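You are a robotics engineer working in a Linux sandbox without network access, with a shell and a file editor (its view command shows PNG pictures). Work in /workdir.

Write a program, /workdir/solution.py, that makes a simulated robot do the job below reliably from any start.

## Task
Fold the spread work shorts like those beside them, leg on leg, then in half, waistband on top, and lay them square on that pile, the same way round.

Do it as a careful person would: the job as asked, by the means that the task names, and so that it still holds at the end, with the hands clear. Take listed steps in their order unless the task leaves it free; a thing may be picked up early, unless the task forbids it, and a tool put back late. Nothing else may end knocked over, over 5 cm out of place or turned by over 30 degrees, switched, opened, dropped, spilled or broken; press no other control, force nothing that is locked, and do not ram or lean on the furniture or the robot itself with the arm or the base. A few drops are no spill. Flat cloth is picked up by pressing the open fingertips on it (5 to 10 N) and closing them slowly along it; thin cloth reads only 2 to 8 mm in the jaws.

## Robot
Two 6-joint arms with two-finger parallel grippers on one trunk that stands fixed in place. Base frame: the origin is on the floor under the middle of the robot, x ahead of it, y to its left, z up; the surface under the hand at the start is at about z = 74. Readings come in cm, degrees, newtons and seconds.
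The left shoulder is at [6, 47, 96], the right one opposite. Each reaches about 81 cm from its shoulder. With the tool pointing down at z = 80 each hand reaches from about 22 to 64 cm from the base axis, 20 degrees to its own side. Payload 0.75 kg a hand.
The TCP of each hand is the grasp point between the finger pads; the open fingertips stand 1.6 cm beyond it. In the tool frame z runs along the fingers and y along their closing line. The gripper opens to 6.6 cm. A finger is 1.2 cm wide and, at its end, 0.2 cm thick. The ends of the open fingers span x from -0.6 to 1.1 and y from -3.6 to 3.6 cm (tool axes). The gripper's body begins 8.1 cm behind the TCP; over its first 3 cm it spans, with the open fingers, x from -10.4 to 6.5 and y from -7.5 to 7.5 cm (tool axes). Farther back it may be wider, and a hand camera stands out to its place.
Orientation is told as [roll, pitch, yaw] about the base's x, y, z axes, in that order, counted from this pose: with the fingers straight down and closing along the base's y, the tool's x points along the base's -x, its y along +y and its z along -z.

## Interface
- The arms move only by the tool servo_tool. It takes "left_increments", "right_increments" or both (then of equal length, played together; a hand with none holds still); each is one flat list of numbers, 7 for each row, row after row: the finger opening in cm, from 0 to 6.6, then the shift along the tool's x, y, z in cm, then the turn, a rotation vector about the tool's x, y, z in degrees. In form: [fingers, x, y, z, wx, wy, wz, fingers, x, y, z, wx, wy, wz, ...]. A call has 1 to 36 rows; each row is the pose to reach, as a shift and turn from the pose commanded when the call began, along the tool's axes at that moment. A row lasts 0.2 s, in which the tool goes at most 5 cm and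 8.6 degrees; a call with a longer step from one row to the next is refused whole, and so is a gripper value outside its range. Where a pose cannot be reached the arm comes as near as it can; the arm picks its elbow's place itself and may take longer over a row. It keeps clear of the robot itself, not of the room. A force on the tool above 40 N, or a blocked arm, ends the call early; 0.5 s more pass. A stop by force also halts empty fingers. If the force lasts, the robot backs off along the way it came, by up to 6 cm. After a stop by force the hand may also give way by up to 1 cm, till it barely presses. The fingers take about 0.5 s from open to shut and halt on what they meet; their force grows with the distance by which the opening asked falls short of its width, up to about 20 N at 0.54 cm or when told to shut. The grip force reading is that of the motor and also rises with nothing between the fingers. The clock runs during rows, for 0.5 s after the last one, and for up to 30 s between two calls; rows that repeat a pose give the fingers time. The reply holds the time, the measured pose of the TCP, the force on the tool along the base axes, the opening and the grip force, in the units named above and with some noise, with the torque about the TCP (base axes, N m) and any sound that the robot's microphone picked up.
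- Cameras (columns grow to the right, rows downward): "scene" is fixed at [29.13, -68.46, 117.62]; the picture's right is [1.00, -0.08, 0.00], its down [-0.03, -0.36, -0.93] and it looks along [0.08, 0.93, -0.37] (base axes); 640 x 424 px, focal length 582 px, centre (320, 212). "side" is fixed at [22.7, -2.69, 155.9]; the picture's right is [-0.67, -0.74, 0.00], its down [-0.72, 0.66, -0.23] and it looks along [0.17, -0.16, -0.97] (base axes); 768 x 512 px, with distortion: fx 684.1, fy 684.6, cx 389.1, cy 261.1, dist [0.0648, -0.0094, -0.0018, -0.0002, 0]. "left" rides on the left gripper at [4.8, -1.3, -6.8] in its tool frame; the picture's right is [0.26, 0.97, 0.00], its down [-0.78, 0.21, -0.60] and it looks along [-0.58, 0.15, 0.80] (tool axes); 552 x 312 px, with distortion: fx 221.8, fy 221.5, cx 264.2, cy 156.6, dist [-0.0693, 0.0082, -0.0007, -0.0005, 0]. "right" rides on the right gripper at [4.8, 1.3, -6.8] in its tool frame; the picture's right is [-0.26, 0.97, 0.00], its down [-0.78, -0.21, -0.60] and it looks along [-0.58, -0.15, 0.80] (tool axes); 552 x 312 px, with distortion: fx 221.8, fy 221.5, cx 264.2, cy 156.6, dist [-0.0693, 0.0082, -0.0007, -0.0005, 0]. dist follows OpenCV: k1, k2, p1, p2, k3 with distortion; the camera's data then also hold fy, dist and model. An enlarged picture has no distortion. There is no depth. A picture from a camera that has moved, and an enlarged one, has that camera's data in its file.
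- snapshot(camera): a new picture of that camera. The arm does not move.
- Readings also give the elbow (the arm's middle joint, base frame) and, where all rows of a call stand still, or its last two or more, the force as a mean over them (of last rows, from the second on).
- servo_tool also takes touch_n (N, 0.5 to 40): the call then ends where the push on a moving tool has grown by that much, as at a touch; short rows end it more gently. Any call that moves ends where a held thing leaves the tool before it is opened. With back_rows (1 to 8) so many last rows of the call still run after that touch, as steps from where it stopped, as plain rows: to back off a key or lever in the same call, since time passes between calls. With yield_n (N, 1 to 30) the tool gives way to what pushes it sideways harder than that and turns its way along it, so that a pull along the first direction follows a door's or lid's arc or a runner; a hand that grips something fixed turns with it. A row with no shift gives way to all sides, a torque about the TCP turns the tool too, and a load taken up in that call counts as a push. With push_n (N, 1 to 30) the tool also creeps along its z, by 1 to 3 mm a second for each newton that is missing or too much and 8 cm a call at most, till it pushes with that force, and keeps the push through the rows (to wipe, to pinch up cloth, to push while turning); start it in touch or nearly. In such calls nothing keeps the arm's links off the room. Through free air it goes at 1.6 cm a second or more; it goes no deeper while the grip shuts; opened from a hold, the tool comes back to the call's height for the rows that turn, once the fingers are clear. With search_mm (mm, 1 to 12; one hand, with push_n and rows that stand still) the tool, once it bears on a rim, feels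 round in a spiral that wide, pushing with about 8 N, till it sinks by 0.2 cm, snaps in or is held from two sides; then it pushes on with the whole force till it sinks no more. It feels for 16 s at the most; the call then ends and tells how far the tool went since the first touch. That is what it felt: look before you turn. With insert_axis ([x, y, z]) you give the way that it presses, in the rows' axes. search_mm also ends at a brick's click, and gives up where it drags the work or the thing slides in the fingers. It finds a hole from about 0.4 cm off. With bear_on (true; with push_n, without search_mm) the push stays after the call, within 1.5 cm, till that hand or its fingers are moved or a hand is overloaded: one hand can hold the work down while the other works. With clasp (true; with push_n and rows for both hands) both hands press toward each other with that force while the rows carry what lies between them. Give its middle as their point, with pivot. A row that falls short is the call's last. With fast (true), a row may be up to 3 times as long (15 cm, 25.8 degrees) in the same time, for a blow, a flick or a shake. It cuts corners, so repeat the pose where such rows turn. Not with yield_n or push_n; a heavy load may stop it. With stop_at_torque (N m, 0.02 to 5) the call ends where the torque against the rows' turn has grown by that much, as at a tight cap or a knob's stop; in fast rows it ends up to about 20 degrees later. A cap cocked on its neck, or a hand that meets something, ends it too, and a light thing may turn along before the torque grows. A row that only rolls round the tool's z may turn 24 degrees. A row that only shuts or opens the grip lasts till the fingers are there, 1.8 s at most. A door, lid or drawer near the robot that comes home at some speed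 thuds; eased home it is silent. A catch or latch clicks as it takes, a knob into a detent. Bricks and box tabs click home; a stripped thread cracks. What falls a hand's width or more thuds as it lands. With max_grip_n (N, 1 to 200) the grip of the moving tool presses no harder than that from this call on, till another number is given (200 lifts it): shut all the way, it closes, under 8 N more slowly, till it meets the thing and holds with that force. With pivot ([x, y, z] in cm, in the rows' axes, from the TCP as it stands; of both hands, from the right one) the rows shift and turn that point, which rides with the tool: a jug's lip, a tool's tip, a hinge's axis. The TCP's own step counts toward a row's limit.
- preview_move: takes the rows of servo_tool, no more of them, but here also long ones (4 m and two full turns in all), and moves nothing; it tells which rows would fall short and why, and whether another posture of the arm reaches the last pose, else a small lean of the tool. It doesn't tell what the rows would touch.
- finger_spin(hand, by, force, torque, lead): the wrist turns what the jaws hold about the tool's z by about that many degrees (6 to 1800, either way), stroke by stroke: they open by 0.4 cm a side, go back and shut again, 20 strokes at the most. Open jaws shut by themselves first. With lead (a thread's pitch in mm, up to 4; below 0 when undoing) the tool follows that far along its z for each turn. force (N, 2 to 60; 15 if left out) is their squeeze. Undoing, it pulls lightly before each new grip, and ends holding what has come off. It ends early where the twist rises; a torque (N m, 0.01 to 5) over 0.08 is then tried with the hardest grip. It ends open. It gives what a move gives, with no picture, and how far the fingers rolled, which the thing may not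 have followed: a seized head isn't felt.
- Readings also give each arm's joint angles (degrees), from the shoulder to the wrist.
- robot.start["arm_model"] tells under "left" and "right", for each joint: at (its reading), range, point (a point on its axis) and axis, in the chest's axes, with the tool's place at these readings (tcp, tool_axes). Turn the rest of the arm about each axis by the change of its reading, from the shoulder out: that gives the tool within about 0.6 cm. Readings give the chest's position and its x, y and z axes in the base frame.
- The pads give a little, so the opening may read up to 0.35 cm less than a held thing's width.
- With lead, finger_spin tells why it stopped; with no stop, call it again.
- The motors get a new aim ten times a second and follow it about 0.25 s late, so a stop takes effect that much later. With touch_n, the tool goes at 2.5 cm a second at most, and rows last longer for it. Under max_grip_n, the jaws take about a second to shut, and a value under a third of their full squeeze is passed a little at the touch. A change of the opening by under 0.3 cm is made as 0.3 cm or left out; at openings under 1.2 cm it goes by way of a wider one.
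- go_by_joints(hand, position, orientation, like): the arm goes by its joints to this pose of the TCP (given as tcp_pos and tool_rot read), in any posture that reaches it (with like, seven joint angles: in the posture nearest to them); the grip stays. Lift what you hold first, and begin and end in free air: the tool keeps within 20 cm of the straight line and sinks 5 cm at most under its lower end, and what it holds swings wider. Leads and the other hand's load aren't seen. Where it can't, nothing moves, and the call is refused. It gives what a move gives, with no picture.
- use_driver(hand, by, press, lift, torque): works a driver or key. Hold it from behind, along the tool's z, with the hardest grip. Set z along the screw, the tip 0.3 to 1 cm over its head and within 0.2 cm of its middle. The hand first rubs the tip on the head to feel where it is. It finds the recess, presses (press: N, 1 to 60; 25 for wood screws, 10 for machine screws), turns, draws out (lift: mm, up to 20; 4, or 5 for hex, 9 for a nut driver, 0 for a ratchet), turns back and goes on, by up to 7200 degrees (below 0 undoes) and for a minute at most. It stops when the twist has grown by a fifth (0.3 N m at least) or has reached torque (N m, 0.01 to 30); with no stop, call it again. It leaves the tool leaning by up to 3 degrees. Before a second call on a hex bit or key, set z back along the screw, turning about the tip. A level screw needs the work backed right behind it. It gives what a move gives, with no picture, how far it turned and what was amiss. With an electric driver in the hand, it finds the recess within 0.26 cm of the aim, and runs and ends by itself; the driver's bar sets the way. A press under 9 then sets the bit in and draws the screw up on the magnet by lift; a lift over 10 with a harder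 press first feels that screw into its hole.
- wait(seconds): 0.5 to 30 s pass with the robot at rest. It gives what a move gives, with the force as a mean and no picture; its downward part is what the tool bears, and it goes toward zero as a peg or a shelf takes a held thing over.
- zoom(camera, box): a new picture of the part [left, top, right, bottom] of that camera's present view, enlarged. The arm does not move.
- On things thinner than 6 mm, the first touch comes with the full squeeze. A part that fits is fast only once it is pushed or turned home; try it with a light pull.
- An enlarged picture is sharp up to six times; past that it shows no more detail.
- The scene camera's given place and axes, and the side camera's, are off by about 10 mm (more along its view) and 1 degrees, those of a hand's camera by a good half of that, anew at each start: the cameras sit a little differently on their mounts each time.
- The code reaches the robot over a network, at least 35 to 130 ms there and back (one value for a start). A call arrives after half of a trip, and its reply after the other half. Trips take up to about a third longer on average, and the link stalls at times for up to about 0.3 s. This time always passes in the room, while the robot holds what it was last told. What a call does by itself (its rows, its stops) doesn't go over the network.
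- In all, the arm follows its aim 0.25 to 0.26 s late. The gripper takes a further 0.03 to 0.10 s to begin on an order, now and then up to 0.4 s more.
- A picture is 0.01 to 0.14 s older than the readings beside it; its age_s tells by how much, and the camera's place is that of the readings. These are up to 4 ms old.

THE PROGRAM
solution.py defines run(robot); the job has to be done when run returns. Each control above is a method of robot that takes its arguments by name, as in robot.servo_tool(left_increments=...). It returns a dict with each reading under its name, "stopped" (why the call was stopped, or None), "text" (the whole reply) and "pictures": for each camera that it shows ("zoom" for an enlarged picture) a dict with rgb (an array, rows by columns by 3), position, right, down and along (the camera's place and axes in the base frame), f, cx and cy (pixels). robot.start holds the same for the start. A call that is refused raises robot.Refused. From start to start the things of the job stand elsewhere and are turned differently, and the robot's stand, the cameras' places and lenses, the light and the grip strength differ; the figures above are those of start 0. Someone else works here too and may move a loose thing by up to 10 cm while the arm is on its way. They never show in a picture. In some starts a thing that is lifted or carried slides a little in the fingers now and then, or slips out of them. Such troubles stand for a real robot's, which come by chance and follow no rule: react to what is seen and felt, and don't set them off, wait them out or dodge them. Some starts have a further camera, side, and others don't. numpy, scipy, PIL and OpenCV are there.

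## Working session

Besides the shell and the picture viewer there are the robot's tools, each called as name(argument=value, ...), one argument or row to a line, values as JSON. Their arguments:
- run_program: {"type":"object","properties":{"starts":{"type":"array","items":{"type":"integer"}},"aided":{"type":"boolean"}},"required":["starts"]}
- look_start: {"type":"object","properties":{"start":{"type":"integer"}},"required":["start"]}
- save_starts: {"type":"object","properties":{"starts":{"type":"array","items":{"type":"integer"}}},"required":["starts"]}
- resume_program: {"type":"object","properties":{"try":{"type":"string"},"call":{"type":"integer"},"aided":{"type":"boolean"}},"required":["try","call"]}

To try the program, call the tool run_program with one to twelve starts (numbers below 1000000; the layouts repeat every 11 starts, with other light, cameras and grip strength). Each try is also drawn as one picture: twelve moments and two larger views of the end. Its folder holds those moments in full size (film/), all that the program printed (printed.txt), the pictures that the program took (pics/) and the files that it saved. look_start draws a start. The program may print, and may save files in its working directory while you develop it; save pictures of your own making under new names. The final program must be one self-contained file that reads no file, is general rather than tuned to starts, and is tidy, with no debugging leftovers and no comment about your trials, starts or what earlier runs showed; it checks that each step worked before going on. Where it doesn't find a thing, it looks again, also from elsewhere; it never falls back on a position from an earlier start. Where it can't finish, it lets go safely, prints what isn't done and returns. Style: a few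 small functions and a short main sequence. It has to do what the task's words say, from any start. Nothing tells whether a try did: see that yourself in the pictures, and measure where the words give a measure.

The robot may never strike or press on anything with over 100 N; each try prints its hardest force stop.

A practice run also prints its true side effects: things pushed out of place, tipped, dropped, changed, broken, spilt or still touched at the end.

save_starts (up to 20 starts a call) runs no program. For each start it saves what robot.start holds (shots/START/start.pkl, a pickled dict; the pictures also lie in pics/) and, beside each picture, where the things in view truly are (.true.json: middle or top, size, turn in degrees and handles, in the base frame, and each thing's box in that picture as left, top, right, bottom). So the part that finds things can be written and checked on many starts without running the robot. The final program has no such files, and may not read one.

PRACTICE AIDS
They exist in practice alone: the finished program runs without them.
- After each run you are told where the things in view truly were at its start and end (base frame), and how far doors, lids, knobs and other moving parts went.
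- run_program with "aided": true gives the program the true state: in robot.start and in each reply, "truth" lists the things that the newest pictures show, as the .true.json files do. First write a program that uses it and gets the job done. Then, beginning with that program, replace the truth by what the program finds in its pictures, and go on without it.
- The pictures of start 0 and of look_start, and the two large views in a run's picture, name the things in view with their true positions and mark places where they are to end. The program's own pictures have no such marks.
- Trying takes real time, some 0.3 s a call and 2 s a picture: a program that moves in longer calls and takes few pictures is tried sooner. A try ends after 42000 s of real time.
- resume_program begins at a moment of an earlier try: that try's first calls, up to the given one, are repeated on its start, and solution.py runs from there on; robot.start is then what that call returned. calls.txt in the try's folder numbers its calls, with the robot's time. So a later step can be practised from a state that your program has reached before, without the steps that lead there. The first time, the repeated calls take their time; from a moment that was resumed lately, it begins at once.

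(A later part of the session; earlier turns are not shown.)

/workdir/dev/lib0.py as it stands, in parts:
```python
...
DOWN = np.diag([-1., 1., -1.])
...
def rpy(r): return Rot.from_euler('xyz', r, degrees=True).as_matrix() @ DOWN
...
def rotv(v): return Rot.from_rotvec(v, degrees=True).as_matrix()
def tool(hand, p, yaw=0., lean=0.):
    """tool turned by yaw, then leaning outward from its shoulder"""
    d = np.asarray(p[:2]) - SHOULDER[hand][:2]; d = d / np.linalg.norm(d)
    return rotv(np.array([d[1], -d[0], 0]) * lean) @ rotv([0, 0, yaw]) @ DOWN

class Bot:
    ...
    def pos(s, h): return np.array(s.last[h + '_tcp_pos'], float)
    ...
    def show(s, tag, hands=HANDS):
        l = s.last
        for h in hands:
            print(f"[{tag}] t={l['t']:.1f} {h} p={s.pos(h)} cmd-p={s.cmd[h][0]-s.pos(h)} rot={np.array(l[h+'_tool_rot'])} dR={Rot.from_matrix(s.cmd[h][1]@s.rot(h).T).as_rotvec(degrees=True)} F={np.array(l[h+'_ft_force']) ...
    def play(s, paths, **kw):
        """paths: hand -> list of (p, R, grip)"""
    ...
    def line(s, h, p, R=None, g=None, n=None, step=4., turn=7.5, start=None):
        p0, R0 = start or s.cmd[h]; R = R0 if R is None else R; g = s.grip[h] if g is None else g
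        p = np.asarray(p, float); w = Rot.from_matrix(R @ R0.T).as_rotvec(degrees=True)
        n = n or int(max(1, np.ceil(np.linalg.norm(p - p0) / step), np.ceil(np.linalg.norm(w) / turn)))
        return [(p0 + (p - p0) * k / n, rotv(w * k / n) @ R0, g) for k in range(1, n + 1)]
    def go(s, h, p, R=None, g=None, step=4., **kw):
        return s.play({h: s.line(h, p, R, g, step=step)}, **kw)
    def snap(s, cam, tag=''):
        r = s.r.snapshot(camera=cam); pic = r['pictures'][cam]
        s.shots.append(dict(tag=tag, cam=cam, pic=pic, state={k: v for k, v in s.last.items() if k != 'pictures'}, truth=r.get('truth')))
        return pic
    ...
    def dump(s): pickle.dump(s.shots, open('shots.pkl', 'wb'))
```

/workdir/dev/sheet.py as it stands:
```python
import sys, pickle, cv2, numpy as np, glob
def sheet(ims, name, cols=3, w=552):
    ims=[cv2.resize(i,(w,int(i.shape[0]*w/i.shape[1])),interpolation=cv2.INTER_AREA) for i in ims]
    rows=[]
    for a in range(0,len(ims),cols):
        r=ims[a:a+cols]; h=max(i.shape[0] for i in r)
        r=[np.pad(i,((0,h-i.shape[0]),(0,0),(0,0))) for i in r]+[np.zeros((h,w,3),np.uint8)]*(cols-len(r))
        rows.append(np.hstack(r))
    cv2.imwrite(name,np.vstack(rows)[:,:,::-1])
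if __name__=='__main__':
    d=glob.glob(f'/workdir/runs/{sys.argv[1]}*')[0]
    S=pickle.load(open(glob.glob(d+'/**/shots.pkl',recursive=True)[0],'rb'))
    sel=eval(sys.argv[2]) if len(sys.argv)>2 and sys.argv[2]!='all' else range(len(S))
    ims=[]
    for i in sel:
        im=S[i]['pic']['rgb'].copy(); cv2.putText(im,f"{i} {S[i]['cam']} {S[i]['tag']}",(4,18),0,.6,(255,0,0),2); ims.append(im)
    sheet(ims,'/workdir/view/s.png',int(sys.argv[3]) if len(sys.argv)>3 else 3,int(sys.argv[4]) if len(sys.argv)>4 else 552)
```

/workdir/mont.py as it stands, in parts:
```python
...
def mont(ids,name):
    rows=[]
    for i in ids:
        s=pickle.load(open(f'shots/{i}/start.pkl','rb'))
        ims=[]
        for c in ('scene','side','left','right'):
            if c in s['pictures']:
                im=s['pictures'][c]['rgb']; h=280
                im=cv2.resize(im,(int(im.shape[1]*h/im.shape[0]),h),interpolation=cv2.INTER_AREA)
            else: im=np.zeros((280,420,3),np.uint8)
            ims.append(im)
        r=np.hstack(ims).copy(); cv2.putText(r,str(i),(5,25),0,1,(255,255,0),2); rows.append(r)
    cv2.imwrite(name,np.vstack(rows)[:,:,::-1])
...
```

View /workdir/view/s.png

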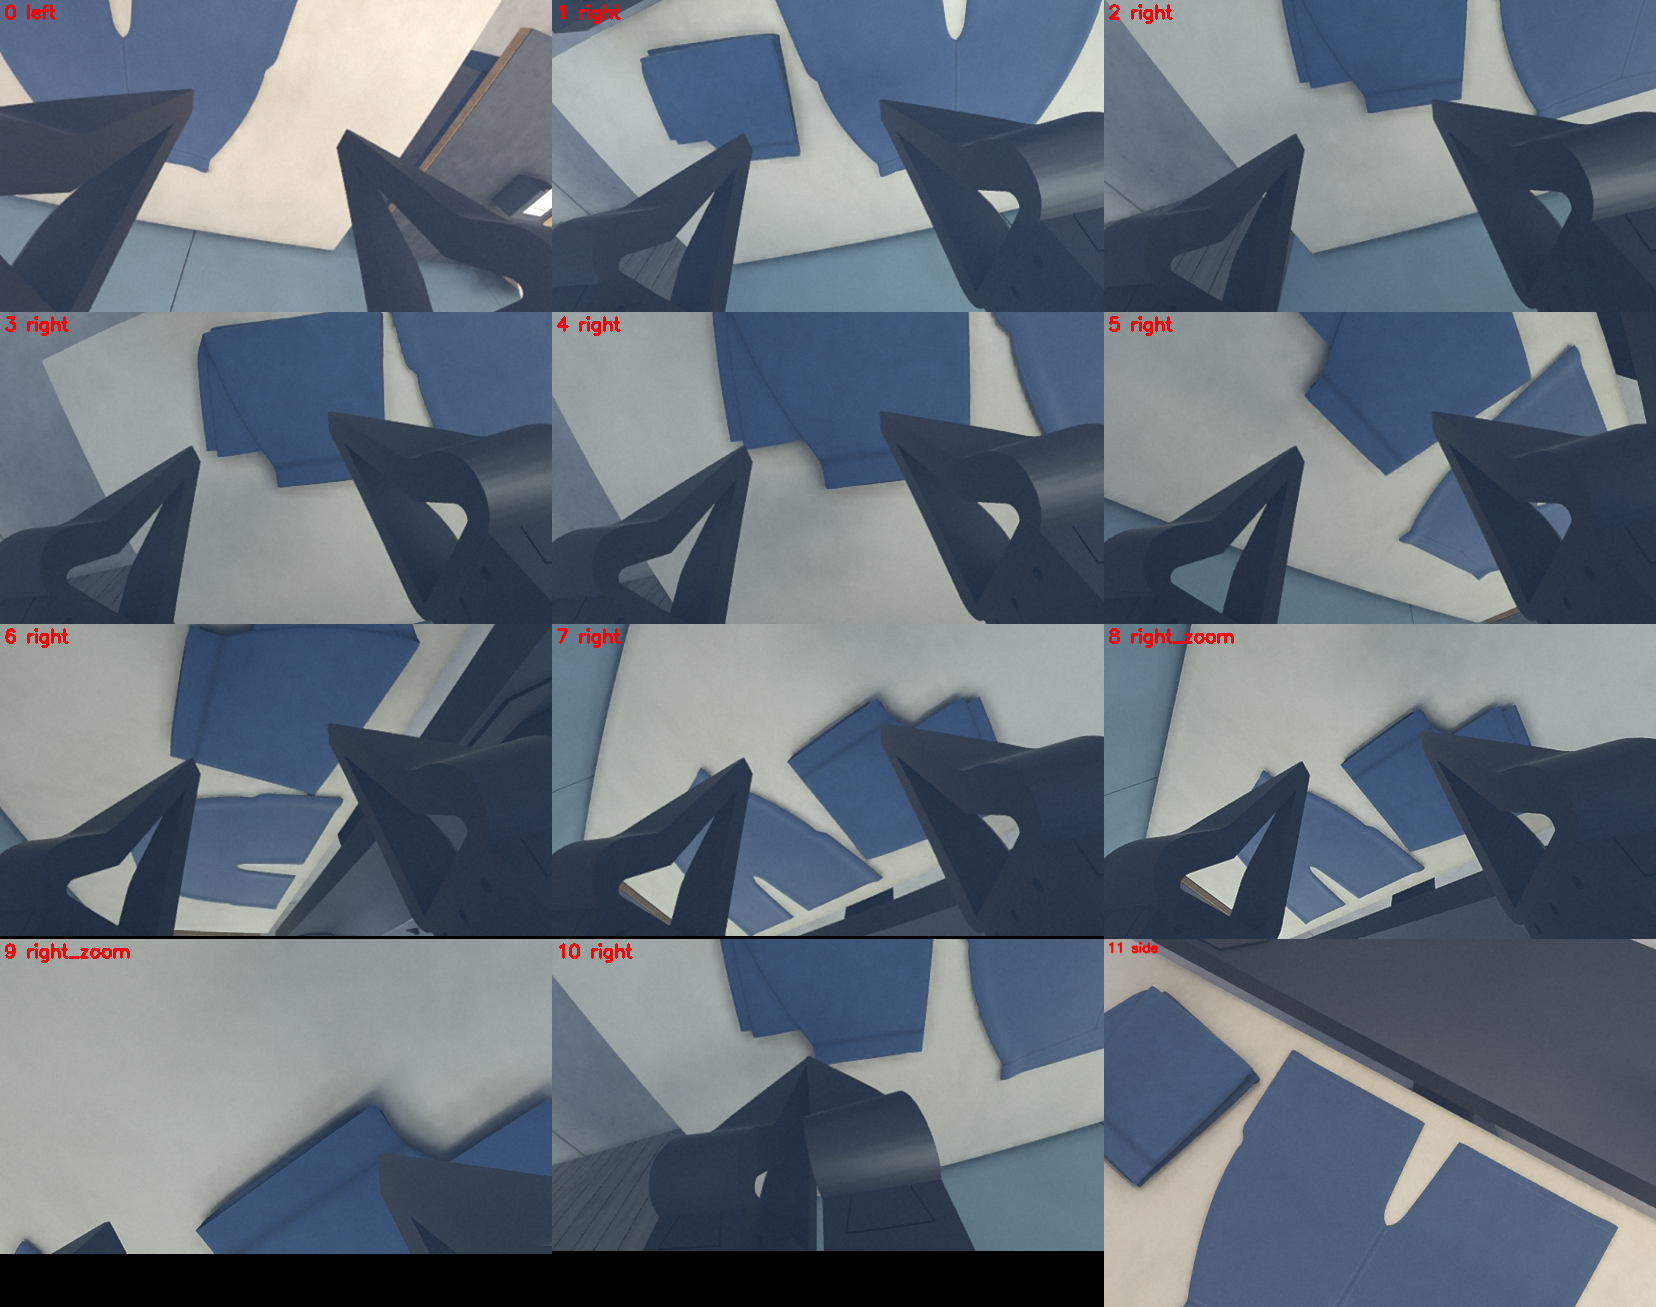

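View /workdir/runs/004_start10/film.png

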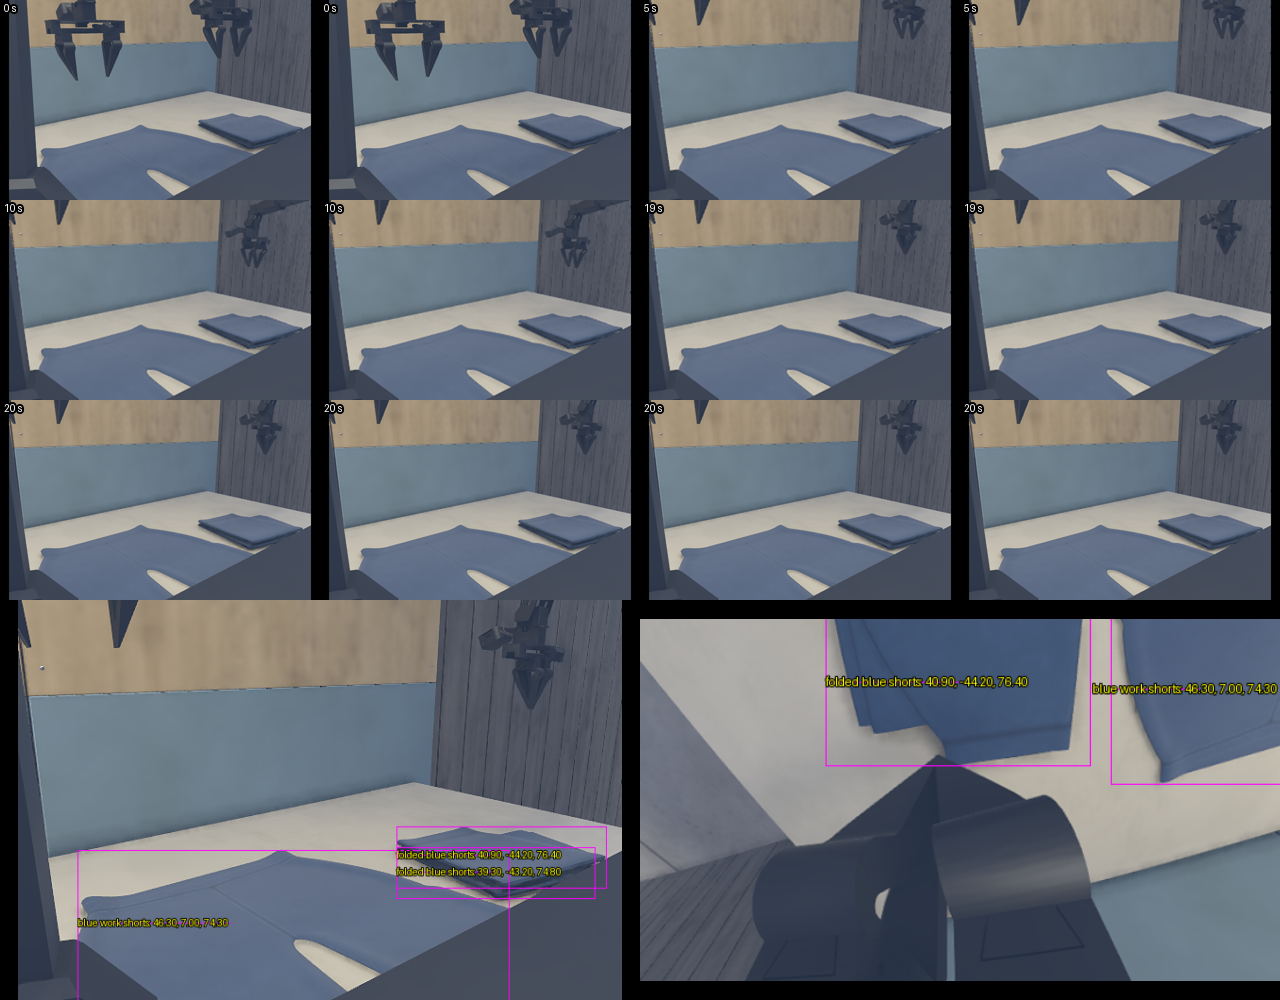

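```bash
cd /workdir; cat > dev/geo.py <<'E'
import numpy as np, cv2, pickle, glob
def project(pic, P):
    d = np.asarray(P, float) - pic['position']
    z = d @ pic['along']; zz = np.maximum(z, 1e-3)
    x, y = d @ pic['right'] / zz, d @ pic['down'] / zz
    k1, k2, p1, p2, k3 = pic.get('dist', np.zeros(5))
    r2 = np.minimum(x * x + y * y, 9); k = 1 + k1 * r2 + k2 * r2 ** 2 + k3 * r2 ** 3
    u = (x * k + 2 * p1 * x * y + p2 * (r2 + 2 * x * x)) * pic['f'] + pic['cx']
    v = (y * k + p1 * (r2 + 2 * y * y) + 2 * p2 * x * y) * pic.get('fy', pic['f']) + pic['cy']
    return np.where((z > 0)[..., None], np.stack([u, v], -1), -1e4)
def top(pic, z=74.4, x=(10, 90), y=(-85, 60), s=5):
    X, Y = np.meshgrid(np.arange(x[1], x[0], -1 / s), np.arange(y[1], y[0], -1 / s), indexing='ij')
    uv = project(pic, np.stack([X, Y, np.full_like(X, z)], -1)).astype(np.float32)
    im = cv2.remap(pic['rgb'], uv[..., 0] - .5, uv[..., 1] - .5, cv2.INTER_LINEAR)
    f = lambda p: (int(round((y[1] - p[1]) * s)), int(round((x[1] - p[0]) * s)))
    for a in range(int(x[0]) // 10 * 10, int(x[1]) + 1, 10):
        for b in range(int(y[0]) // 10 * 10, int(y[1]) + 1, 10): cv2.drawMarker(im, f((a, b)), (255, 255, 0), 0, 5)
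        cv2.putText(im, str(a), (0, f((a, 0))[1]), 0, .35, (255, 0, 0))
    for b in range(int(y[0]) // 10 * 10, int(y[1]) + 1, 10): cv2.putText(im, str(b), (f((0, b))[0], im.shape[0] - 2), 0, .35, (255, 0, 0))
    return im, f
def draw_truth(im, f, truth):
    for t in truth or []:
        if 'own_corners' in t:
            for c in t['own_corners'] + [t['neck']]: cv2.circle(im, f(c), 3, (255, 0, 0), -1)
        elif t['centre'][2] > 76:
            a = np.radians(t['yaw']); e1 = np.array([np.cos(a), np.sin(a)]); e2 = np.array([-e1[1], e1[0]])
            pts = [np.array(t['centre'][:2]) + i * e1 * t['size'][0] / 2 + j * e2 * t['size'][1] / 2 for i, j in ((1, 1), (1, -1), (-1, -1), (-1, 1))]
            cv2.polylines(im, [np.array([f(p) for p in pts])], True, (0, 255, 0))
def load(n):
    return pickle.load(open(glob.glob(f'/workdir/runs/{n}*/shots.pkl')[0], 'rb'))
E
cat > /tmp/a.py <<'E'
import sys; sys.path.insert(0,'dev')
from geo import *; from sheet import sheet
S=load('004'); T=S[3]['truth']; ims=[]
for i,z in ((0,74.4),(1,77.2),(3,77.2),(6,77.2),(11,74.4),(11,77.2)):
    im,f=top(S[i]['pic'],z); draw_truth(im,f,T); ims.append(im)
sheet(ims,'view/s.png',2,725)
E
python3 /tmp/a.py
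```

```text
(no output)
```

View /workdir/view/s.png

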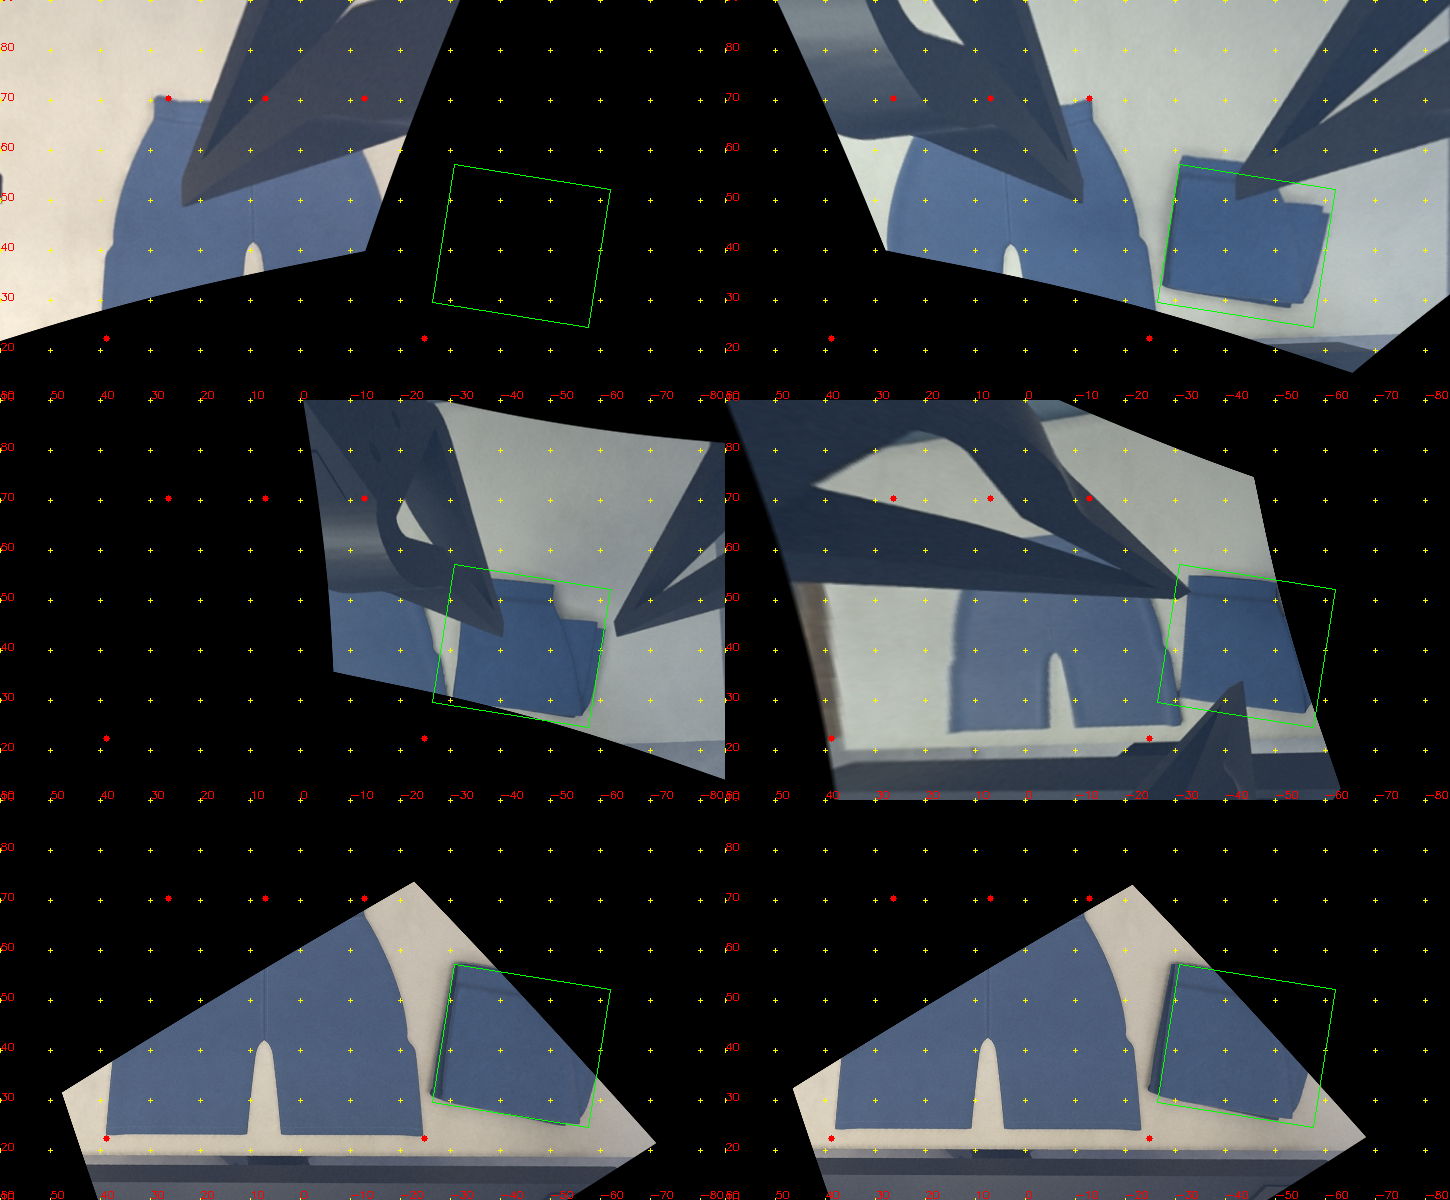

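```bash
cd /workdir; cat >> dev/lib0.py <<'E'
    def truth(s):
        for t in s.shots[-1]['truth'] or []:
            if 'own_corners' in t: print('   TRUTH', {k: v for k, v in t.items() if k not in ('name', 'corners', 'box')})
    def pinch(s, targets, z=74.3, push=7, g0=6.6, n=10):
        """targets: hand -> (xy, R)"""
        s.play({h: s.line(h, [*xy, z + 6], R, g0) for h, (xy, R) in targets.items()}); s.show('above', targets)
        s.play({h: s.line(h, [*xy, z + 2.5], R, g0, step=1.5) for h, (xy, R) in targets.items()}); s.show('near', targets)
        for h in targets:
            p, R = s.cmd[h]
            s.play({h: [(p, R, g0)] * 5 + [(p, R, g) for g in np.linspace(g0, 0, n)] + [(p, R, 0)] * 2}, push_n=push); s.show('pinched', [h]); print(s.last['text'][:400])
            s.cmd[h] = (np.array([*p[:2], s.pos(h)[2]]), R)
E
cat > dev/e2.py <<'E'
def run(robot):
    b = Bot(robot); t0 = time.time()
    b.go('right', [45, -35, 92], rpy([50, 0, 0]) @ rotv([0,0,0]))
    b.pinch({'left': ([46, 33], DOWN)})
    b.snap('left', 'pinched'); b.snap('side'); b.snap('scene')
    b.go('left', [46, 30, 84], step=2); b.show('lift', ['left'])
    b.snap('left', 'pinched'); b.snap('side'); b.snap('scene'); b.truth()
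    b.go('left', [46, 10, 98], step=2); b.show('lift', ['left'])
    b.snap('left', 'pinched'); b.snap('side'); b.snap('scene'); b.truth()
    p = [46, -16, 81]
    b.go('left', p, tool('left', p, 0, 50), step=2); b.show('lift', ['left'])
    b.snap('left', 'pinched'); b.snap('side'); b.snap('scene'); b.truth()
    b.go('left', p, g=6.6); 
    b.go('left', [40, 20, 105], DOWN); b.show('lift', ['left'])
    b.snap('left', 'pinched'); b.snap('side'); b.snap('scene'); b.truth()
    b.dump(); print(time.time() - t0)
E
cat dev/lib0.py dev/e2.py > solution.py
```

```text
(no output)
```

run_program(
  starts=[7],
  aided=true,
)

```text
start 7: the program ran to its end; ended at 24 s after 24 calls; force stops 0; side effects: none; picture: runs/005_start7/film.png
truly, at the start (base frame, cm): blue work shorts middle [46.3, 7.0, 74.3], its own corners (two of the hem, then the upper outer ends) [[22.5, 38.7, 74.7], [22.5, -24.7, 74.6], [70.5, -12.8, 74.7], [70.4, 26.5, 75.1]], the middle of its top edge [70.5, 7.0, 74.2], 100% lying open
truly, at the end (base frame, cm): blue work shorts middle [47.0, -4.6, 74.9], its own corners (two of the hem, then the upper outer ends) [[40.3, 1.2, 76.3], [23.3, -22.8, 74.3], [70.1, -9.5, 74.5], [52.8, 3.9, 76.3]], the middle of its top edge [69.3, 6.8, 76.5], 48% lying open; folded blue shorts middle [49.8, -45.9, 76.4], turned -109.0 degrees; folded blue shorts middle [49.0, -44.2, 74.8], turned -112.0 degrees
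[above] t=4.2 left p=[45.47 32.97 80.14] cmd-p=[0.53 0.03 0.16] rot=[0.3 1.2 0. ] dR=[-0.3 -1.2  0. ] F=[-4.1  0.6  2.6] gap=6.6 gf=0.1 stop=None
[near] t=5.3 left p=[45.82 32.88 76.72] cmd-p=[0.18 0.12 0.08] rot=[ 0.2  0.8 -0.1] dR=[-0.2 -0.8  0.1] F=[ 0.1 -1.2  2.7] gap=6.6 gf=0.0 stop=None
[pinched] t=10.3 left p=[46.  32.5 75.8] cmd-p=[0.  0.5 1. ] rot=[-0.3  0.1 -0.5] dR=[ 0.3 -0.1  0.5] F=[ 0.3 -1.5 10.8] gap=0.66 gf=28.3 stop=None
t: 10.3
left_tcp_pos: [46.0, 32.5, 75.8]
left_tool_rot: [-0.3, 0.1, -0.5]
left_ft_force: [0.3, -1.5, 10.8]
left_mean force: [-1.58, -0.94, 9.03]
left_ft_torque: [0.05, 0.16, 0.11]
left_finger_gap: 0.66
left_gripper_force: 28.3
left_joint angles: [19.8, 34.3, 0.0, 102.0, 0.5, 43.8, 18.9]
left_elbow: [26.49, 39.6, 117.38]
right_tcp_pos: [44.85, -34.84, 91.8]
right_tool_rot: [49.7, 1.1, 0.3]
right_ft
[lift] t=12.6 left p=[45.32 30.51 82.26] cmd-p=[ 0.68 -0.51  1.74] rot=[0.9 2.2 0.1] dR=[-0.9  -2.2  -0.08] F=[ 2.5 -0.2 -5. ] gap=0.36 gf=33.3 stop=None
   TRUTH {'centre': [46.2, 9.4, 74.9], 'top_z': 83.1, 'own_corners': [[29.2, 40.6, 74.3], [23.4, -22.8, 74.5], [70.0, -9.6, 74.5], [68.9, 29.7, 75.4]], 'lies_open': 0.94, 'neck': [69.7, 10.3, 74.2]}
[lift] t=16.1 left p=[46.13 10.3  96.81] cmd-p=[-0.13 -0.3   1.19] rot=[ 1.2  1.1 -0.1] dR=[-1.2  -1.1   0.11] F=[-12.5  12.1  -4.2] gap=0.36 gf=32.8 stop=None
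   TRUTH {'centre': [47.0, 3.7, 78.4], 'top_z': 97.6, 'own_corners': [[45.4, 19.2, 79.4], [23.4, -22.8, 74.4], [70.1, -9.5, 74.5], [52.6, 17.8, 75.8]], 'lies_open': 0.61, 'neck': [69.2, 10.4, 74.2]}
[lift] t=20.1 left p=[ 46.18 -14.89  78.81] cmd-p=[-0.18 -1.11  2.19] rot=[-42.3 -23.4   9.4] dR=[-2.45 -1.28 -0.35] F=[-9.8 18.1  5. ] gap=0.36 gf=33.4 stop=None
   TRUTH {'centre': [46.9, -4.6, 75.0], 'top_z': 79.7, 'own_corners': [[40.6, 1.4, 76.3], [23.3, -22.8, 74.3], [70.1, -9.5, 74.5], [52.7, 4.0, 76.3]], 'lies_open': 0.47, 'neck': [69.4, 6.7, 76.6]}
[lift] t=24.2 left p=[ 39.98  19.75 103.05] cmd-p=[0.02 0.25 1.95] rot=[1.4 2.  0. ] dR=[-1.4  -2.    0.02] F=[ 0.1 -0.9 -4.4] gap=6.6 gf=0.1 stop=None
   TRUTH {'centre': [47.0, -4.6, 74.9], 'top_z': 78.7, 'own_corners': [[40.3, 1.2, 76.3], [23.3, -22.8, 74.3], [70.1, -9.5, 74.5], [52.8, 3.9, 76.3]], 'lies_open': 0.48, 'neck': [69.3, 6.8, 76.5]}
273.3586947917938
```

```bash
cd /workdir; cut -c1-260 runs/005*/printed.txt; python3 dev/sheet.py 005 all 3 520
```

```text
[above] t=4.2 left p=[45.47 32.97 80.14] cmd-p=[0.53 0.03 0.16] rot=[0.3 1.2 0. ] dR=[-0.3 -1.2  0. ] F=[-4.1  0.6  2.6] gap=6.6 gf=0.1 stop=None
[near] t=5.3 left p=[45.82 32.88 76.72] cmd-p=[0.18 0.12 0.08] rot=[ 0.2  0.8 -0.1] dR=[-0.2 -0.8  0.1] F=[ 0.1 -1.2  2.7] gap=6.6 gf=0.0 stop=None
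[pinched] t=10.3 left p=[46.  32.5 75.8] cmd-p=[0.  0.5 1. ] rot=[-0.3  0.1 -0.5] dR=[ 0.3 -0.1  0.5] F=[ 0.3 -1.5 10.8] gap=0.66 gf=28.3 stop=None
t: 10.3
left_tcp_pos: [46.0, 32.5, 75.8]
left_tool_rot: [-0.3, 0.1, -0.5]
left_ft_force: [0.3, -1.5, 10.8]
left_mean force: [-1.58, -0.94, 9.03]
left_ft_torque: [0.05, 0.16, 0.11]
left_finger_gap: 0.66
left_gripper_force: 28.3
left_joint angles: [19.8, 34.3, 0.0, 102.0, 0.5, 43.8, 18.9]
left_elbow: [26.49, 39.6, 117.38]
right_tcp_pos: [44.85, -34.84, 91.8]
right_tool_rot: [49.7, 1.1, 0.3]
right_ft
[lift] t=12.6 left p=[45.32 30.51 82.26] cmd-p=[ 0.68 -0.51  1.74] rot=[0.9 2.2 0.1] dR=[-0.9  -2.2  -0.08] F=[ 2.5 -0.2 -5. ] gap=0.36 gf=33.3 stop=None
   TRUTH {'centre': [46.2, 9.4, 74.9], 'top_z': 83.1, 'own_corners': [[29.2, 40.6, 74.3], [23.4, -22.8, 74.5], [70.0, -9.6, 74.5], [68.9, 29.7, 75.4]], 'lies_open': 0.94, 'neck': [69.7, 10.3, 74.2]}
[lift] t=16.1 left p=[46.13 10.3  96.81] cmd-p=[-0.13 -0.3   1.19] rot=[ 1.2  1.1 -0.1] dR=[-1.2  -1.1   0.11] F=[-12.5  12.1  -4.2] gap=0.36 gf=32.8 stop=None
   TRUTH {'centre': [47.0, 3.7, 78.4], 'top_z': 97.6, 'own_corners': [[45.4, 19.2, 79.4], [23.4, -22.8, 74.4], [70.1, -9.5, 74.5], [52.6, 17.8, 75.8]], 'lies_open': 0.61, 'neck': [69.2, 10.4, 74.2]}
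[lift] t=20.1 left p=[ 46.18 -14.89  78.81] cmd-p=[-0.18 -1.11  2.19] rot=[-42.3 -23.4   9.4] dR=[-2.45 -1.28 -0.35] F=[-9.8 18.1  5. ] gap=0.36 gf=33.4 stop=None
   TRUTH {'centre': [46.9, -4.6, 75.0], 'top_z': 79.7, 'own_corners': [[40.6, 1.4, 76.3], [23.3, -22.8, 74.3], [70.1, -9.5, 74.5], [52.7, 4.0, 76.3]], 'lies_open': 0.47, 'neck': [69.4, 6.7, 76.6]}
[lift] t=24.2 left p=[ 39.98  19.75 103.05] cmd-p=[0.02 0.25 1.95] rot=[1.4 2.  0. ] dR=[-1.4  -2.    0.02] F=[ 0.1 -0.9 -4.4] gap=6.6 gf=0.1 stop=None
   TRUTH {'centre': [47.0, -4.6, 74.9], 'top_z': 78.7, 'own_corners': [[40.3, 1.2, 76.3], [23.3, -22.8, 74.3], [70.1, -9.5, 74.5], [52.8, 3.9, 76.3]], 'lies_open': 0.48, 'neck': [69.3, 6.8, 76.5]}
273.3586947917938
```

View /workdir/view/s.png

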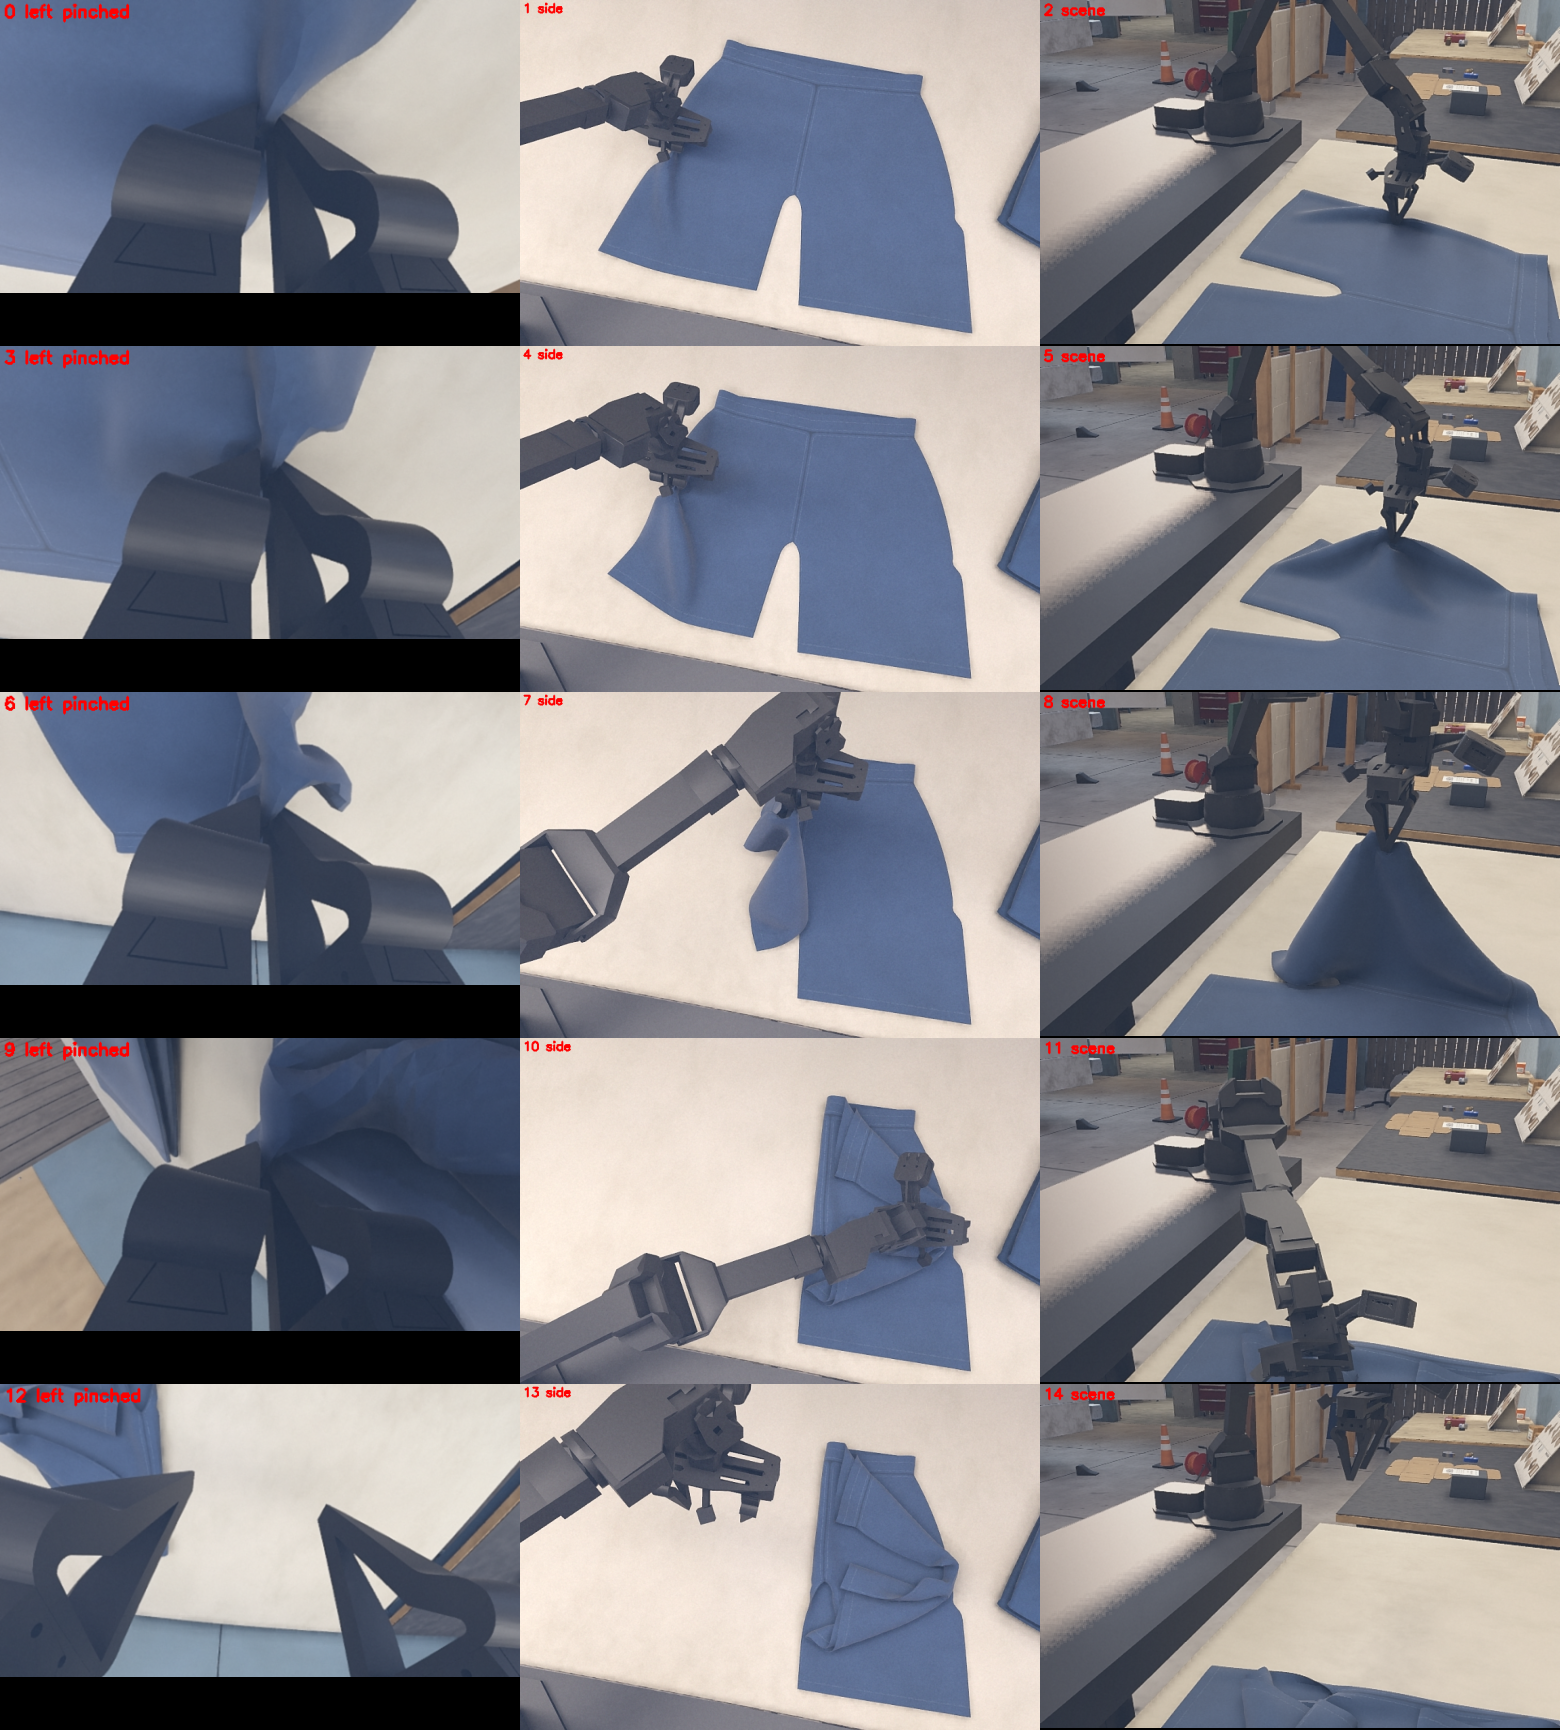

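```bash
which gcc cc g++ clang tcc rustc go; python3 -m pip list 2>/dev/null | head -30; cd /workdir
```

```text
which: no gcc in (/usr/local/sbin:/usr/local/bin:/usr/sbin:/usr/bin:/sbin:/bin)
which: no cc in (/usr/local/sbin:/usr/local/bin:/usr/sbin:/usr/bin:/sbin:/bin)
which: no g++ in (/usr/local/sbin:/usr/local/bin:/usr/sbin:/usr/bin:/sbin:/bin)
which: no clang in (/usr/local/sbin:/usr/local/bin:/usr/sbin:/usr/bin:/sbin:/bin)
which: no tcc in (/usr/local/sbin:/usr/local/bin:/usr/sbin:/usr/bin:/sbin:/bin)
which: no rustc in (/usr/local/sbin:/usr/local/bin:/usr/sbin:/usr/bin:/sbin:/bin)
which: no go in (/usr/local/sbin:/usr/local/bin:/usr/sbin:/usr/bin:/sbin:/bin)
```

save_starts(
  starts=[29,40,51,62,73,84,95,106,117,128,139,150,22,33,23,34,25,36,30,41],
)

```text
shots/29: start.pkl, pics/000_scene.true.json, pics/000_right.true.json, pics/000_left.true.json, pics/000_side.true.json
shots/40: start.pkl, pics/000_scene.true.json, pics/000_right.true.json, pics/000_left.true.json, pics/000_side.true.json
shots/51: start.pkl, pics/000_scene.true.json, pics/000_right.true.json, pics/000_left.true.json, pics/000_side.true.json
shots/62: start.pkl, pics/000_scene.true.json, pics/000_right.true.json, pics/000_left.true.json, pics/000_side.true.json
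shots/73: start.pkl, pics/000_scene.true.json, pics/000_right.true.json, pics/000_left.true.json, pics/000_side.true.json
shots/84: start.pkl, pics/000_scene.true.json, pics/000_right.true.json, pics/000_left.true.json, pics/000_side.true.json
shots/95: start.pkl, pics/000_scene.true.json, pics/000_right.true.json, pics/000_left.true.json, pics/000_side.true.json
shots/106: start.pkl, pics/000_scene.true.json, pics/000_right.true.json, pics/000_left.true.json, pics/000_side.true.json
shots/117: start.pkl, pics/000_scene.true.json, pics/000_right.true.json, pics/000_left.true.json, pics/000_side.true.json
shots/128: start.pkl, pics/000_scene.true.json, pics/000_right.true.json, pics/000_left.true.json, pics/000_side.true.json
shots/139: start.pkl, pics/000_scene.true.json, pics/000_right.true.json, pics/000_left.true.json, pics/000_side.true.json
shots/150: start.pkl, pics/000_scene.true.json, pics/000_right.true.json, pics/000_left.true.json, pics/000_side.true.json
shots/22: start.pkl, pics/000_scene.true.json, pics/000_right.true.json, pics/000_left.true.json, pics/000_side.true.json
shots/33: start.pkl, pics/000_scene.true.json, pics/000_right.true.json, pics/000_left.true.json, pics/000_side.true.json
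shots/23: start.pkl, pics/000_scene.true.json, pics/000_right.true.json, pics/000_left.true.json, pics/000_side.true.json
shots/34: start.pkl, pics/000_scene.true.json, pics/000_right.true.json, pics/000_left.true.json, pics/000_side.true.json
shots/25: start.pkl, pics/000_scene.true.json, pics/000_right.true.json, pics/000_left.true.json, pics/000_side.true.json
shots/36: start.pkl, pics/000_scene.true.json, pics/000_right.true.json, pics/000_left.true.json, pics/000_side.true.json
shots/30: start.pkl, pics/000_scene.true.json, pics/000_right.true.json, pics/000_left.true.json, pics/000_side.true.json
shots/41: start.pkl, pics/000_scene.true.json, pics/000_right.true.json, pics/000_left.true.json, pics/000_side.true.json
```

```bash
cd /workdir; python3 -c "
import numpy,scipy,cv2,PIL; print(numpy.__version__,scipy.__version__,cv2.__version__,PIL.__version__)"
cat > /tmp/a.py <<'E'
import sys; sys.path.insert(0,'dev')
from geo import *; from sheet import sheet
ims=[]
for i in [7,18,29,40,51,62,73,84,95,106,117,128,139,150,22,33,23,34,25,36]:
    s=pickle.load(open(f'shots/{i}/start.pkl','rb'))
    im,f=top(s['pictures']['side'],74.4,x=(0,110),y=(-90,75),s=2.4); cv2.putText(im,str(i),(30,25),0,.8,(255,0,0),2); ims.append(im)
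sheet(ims,'view/s.png',4,396)
E
python3 /tmp/a.py
```

```text
2.3.5 1.16.1 4.12.0 12.3.0
```

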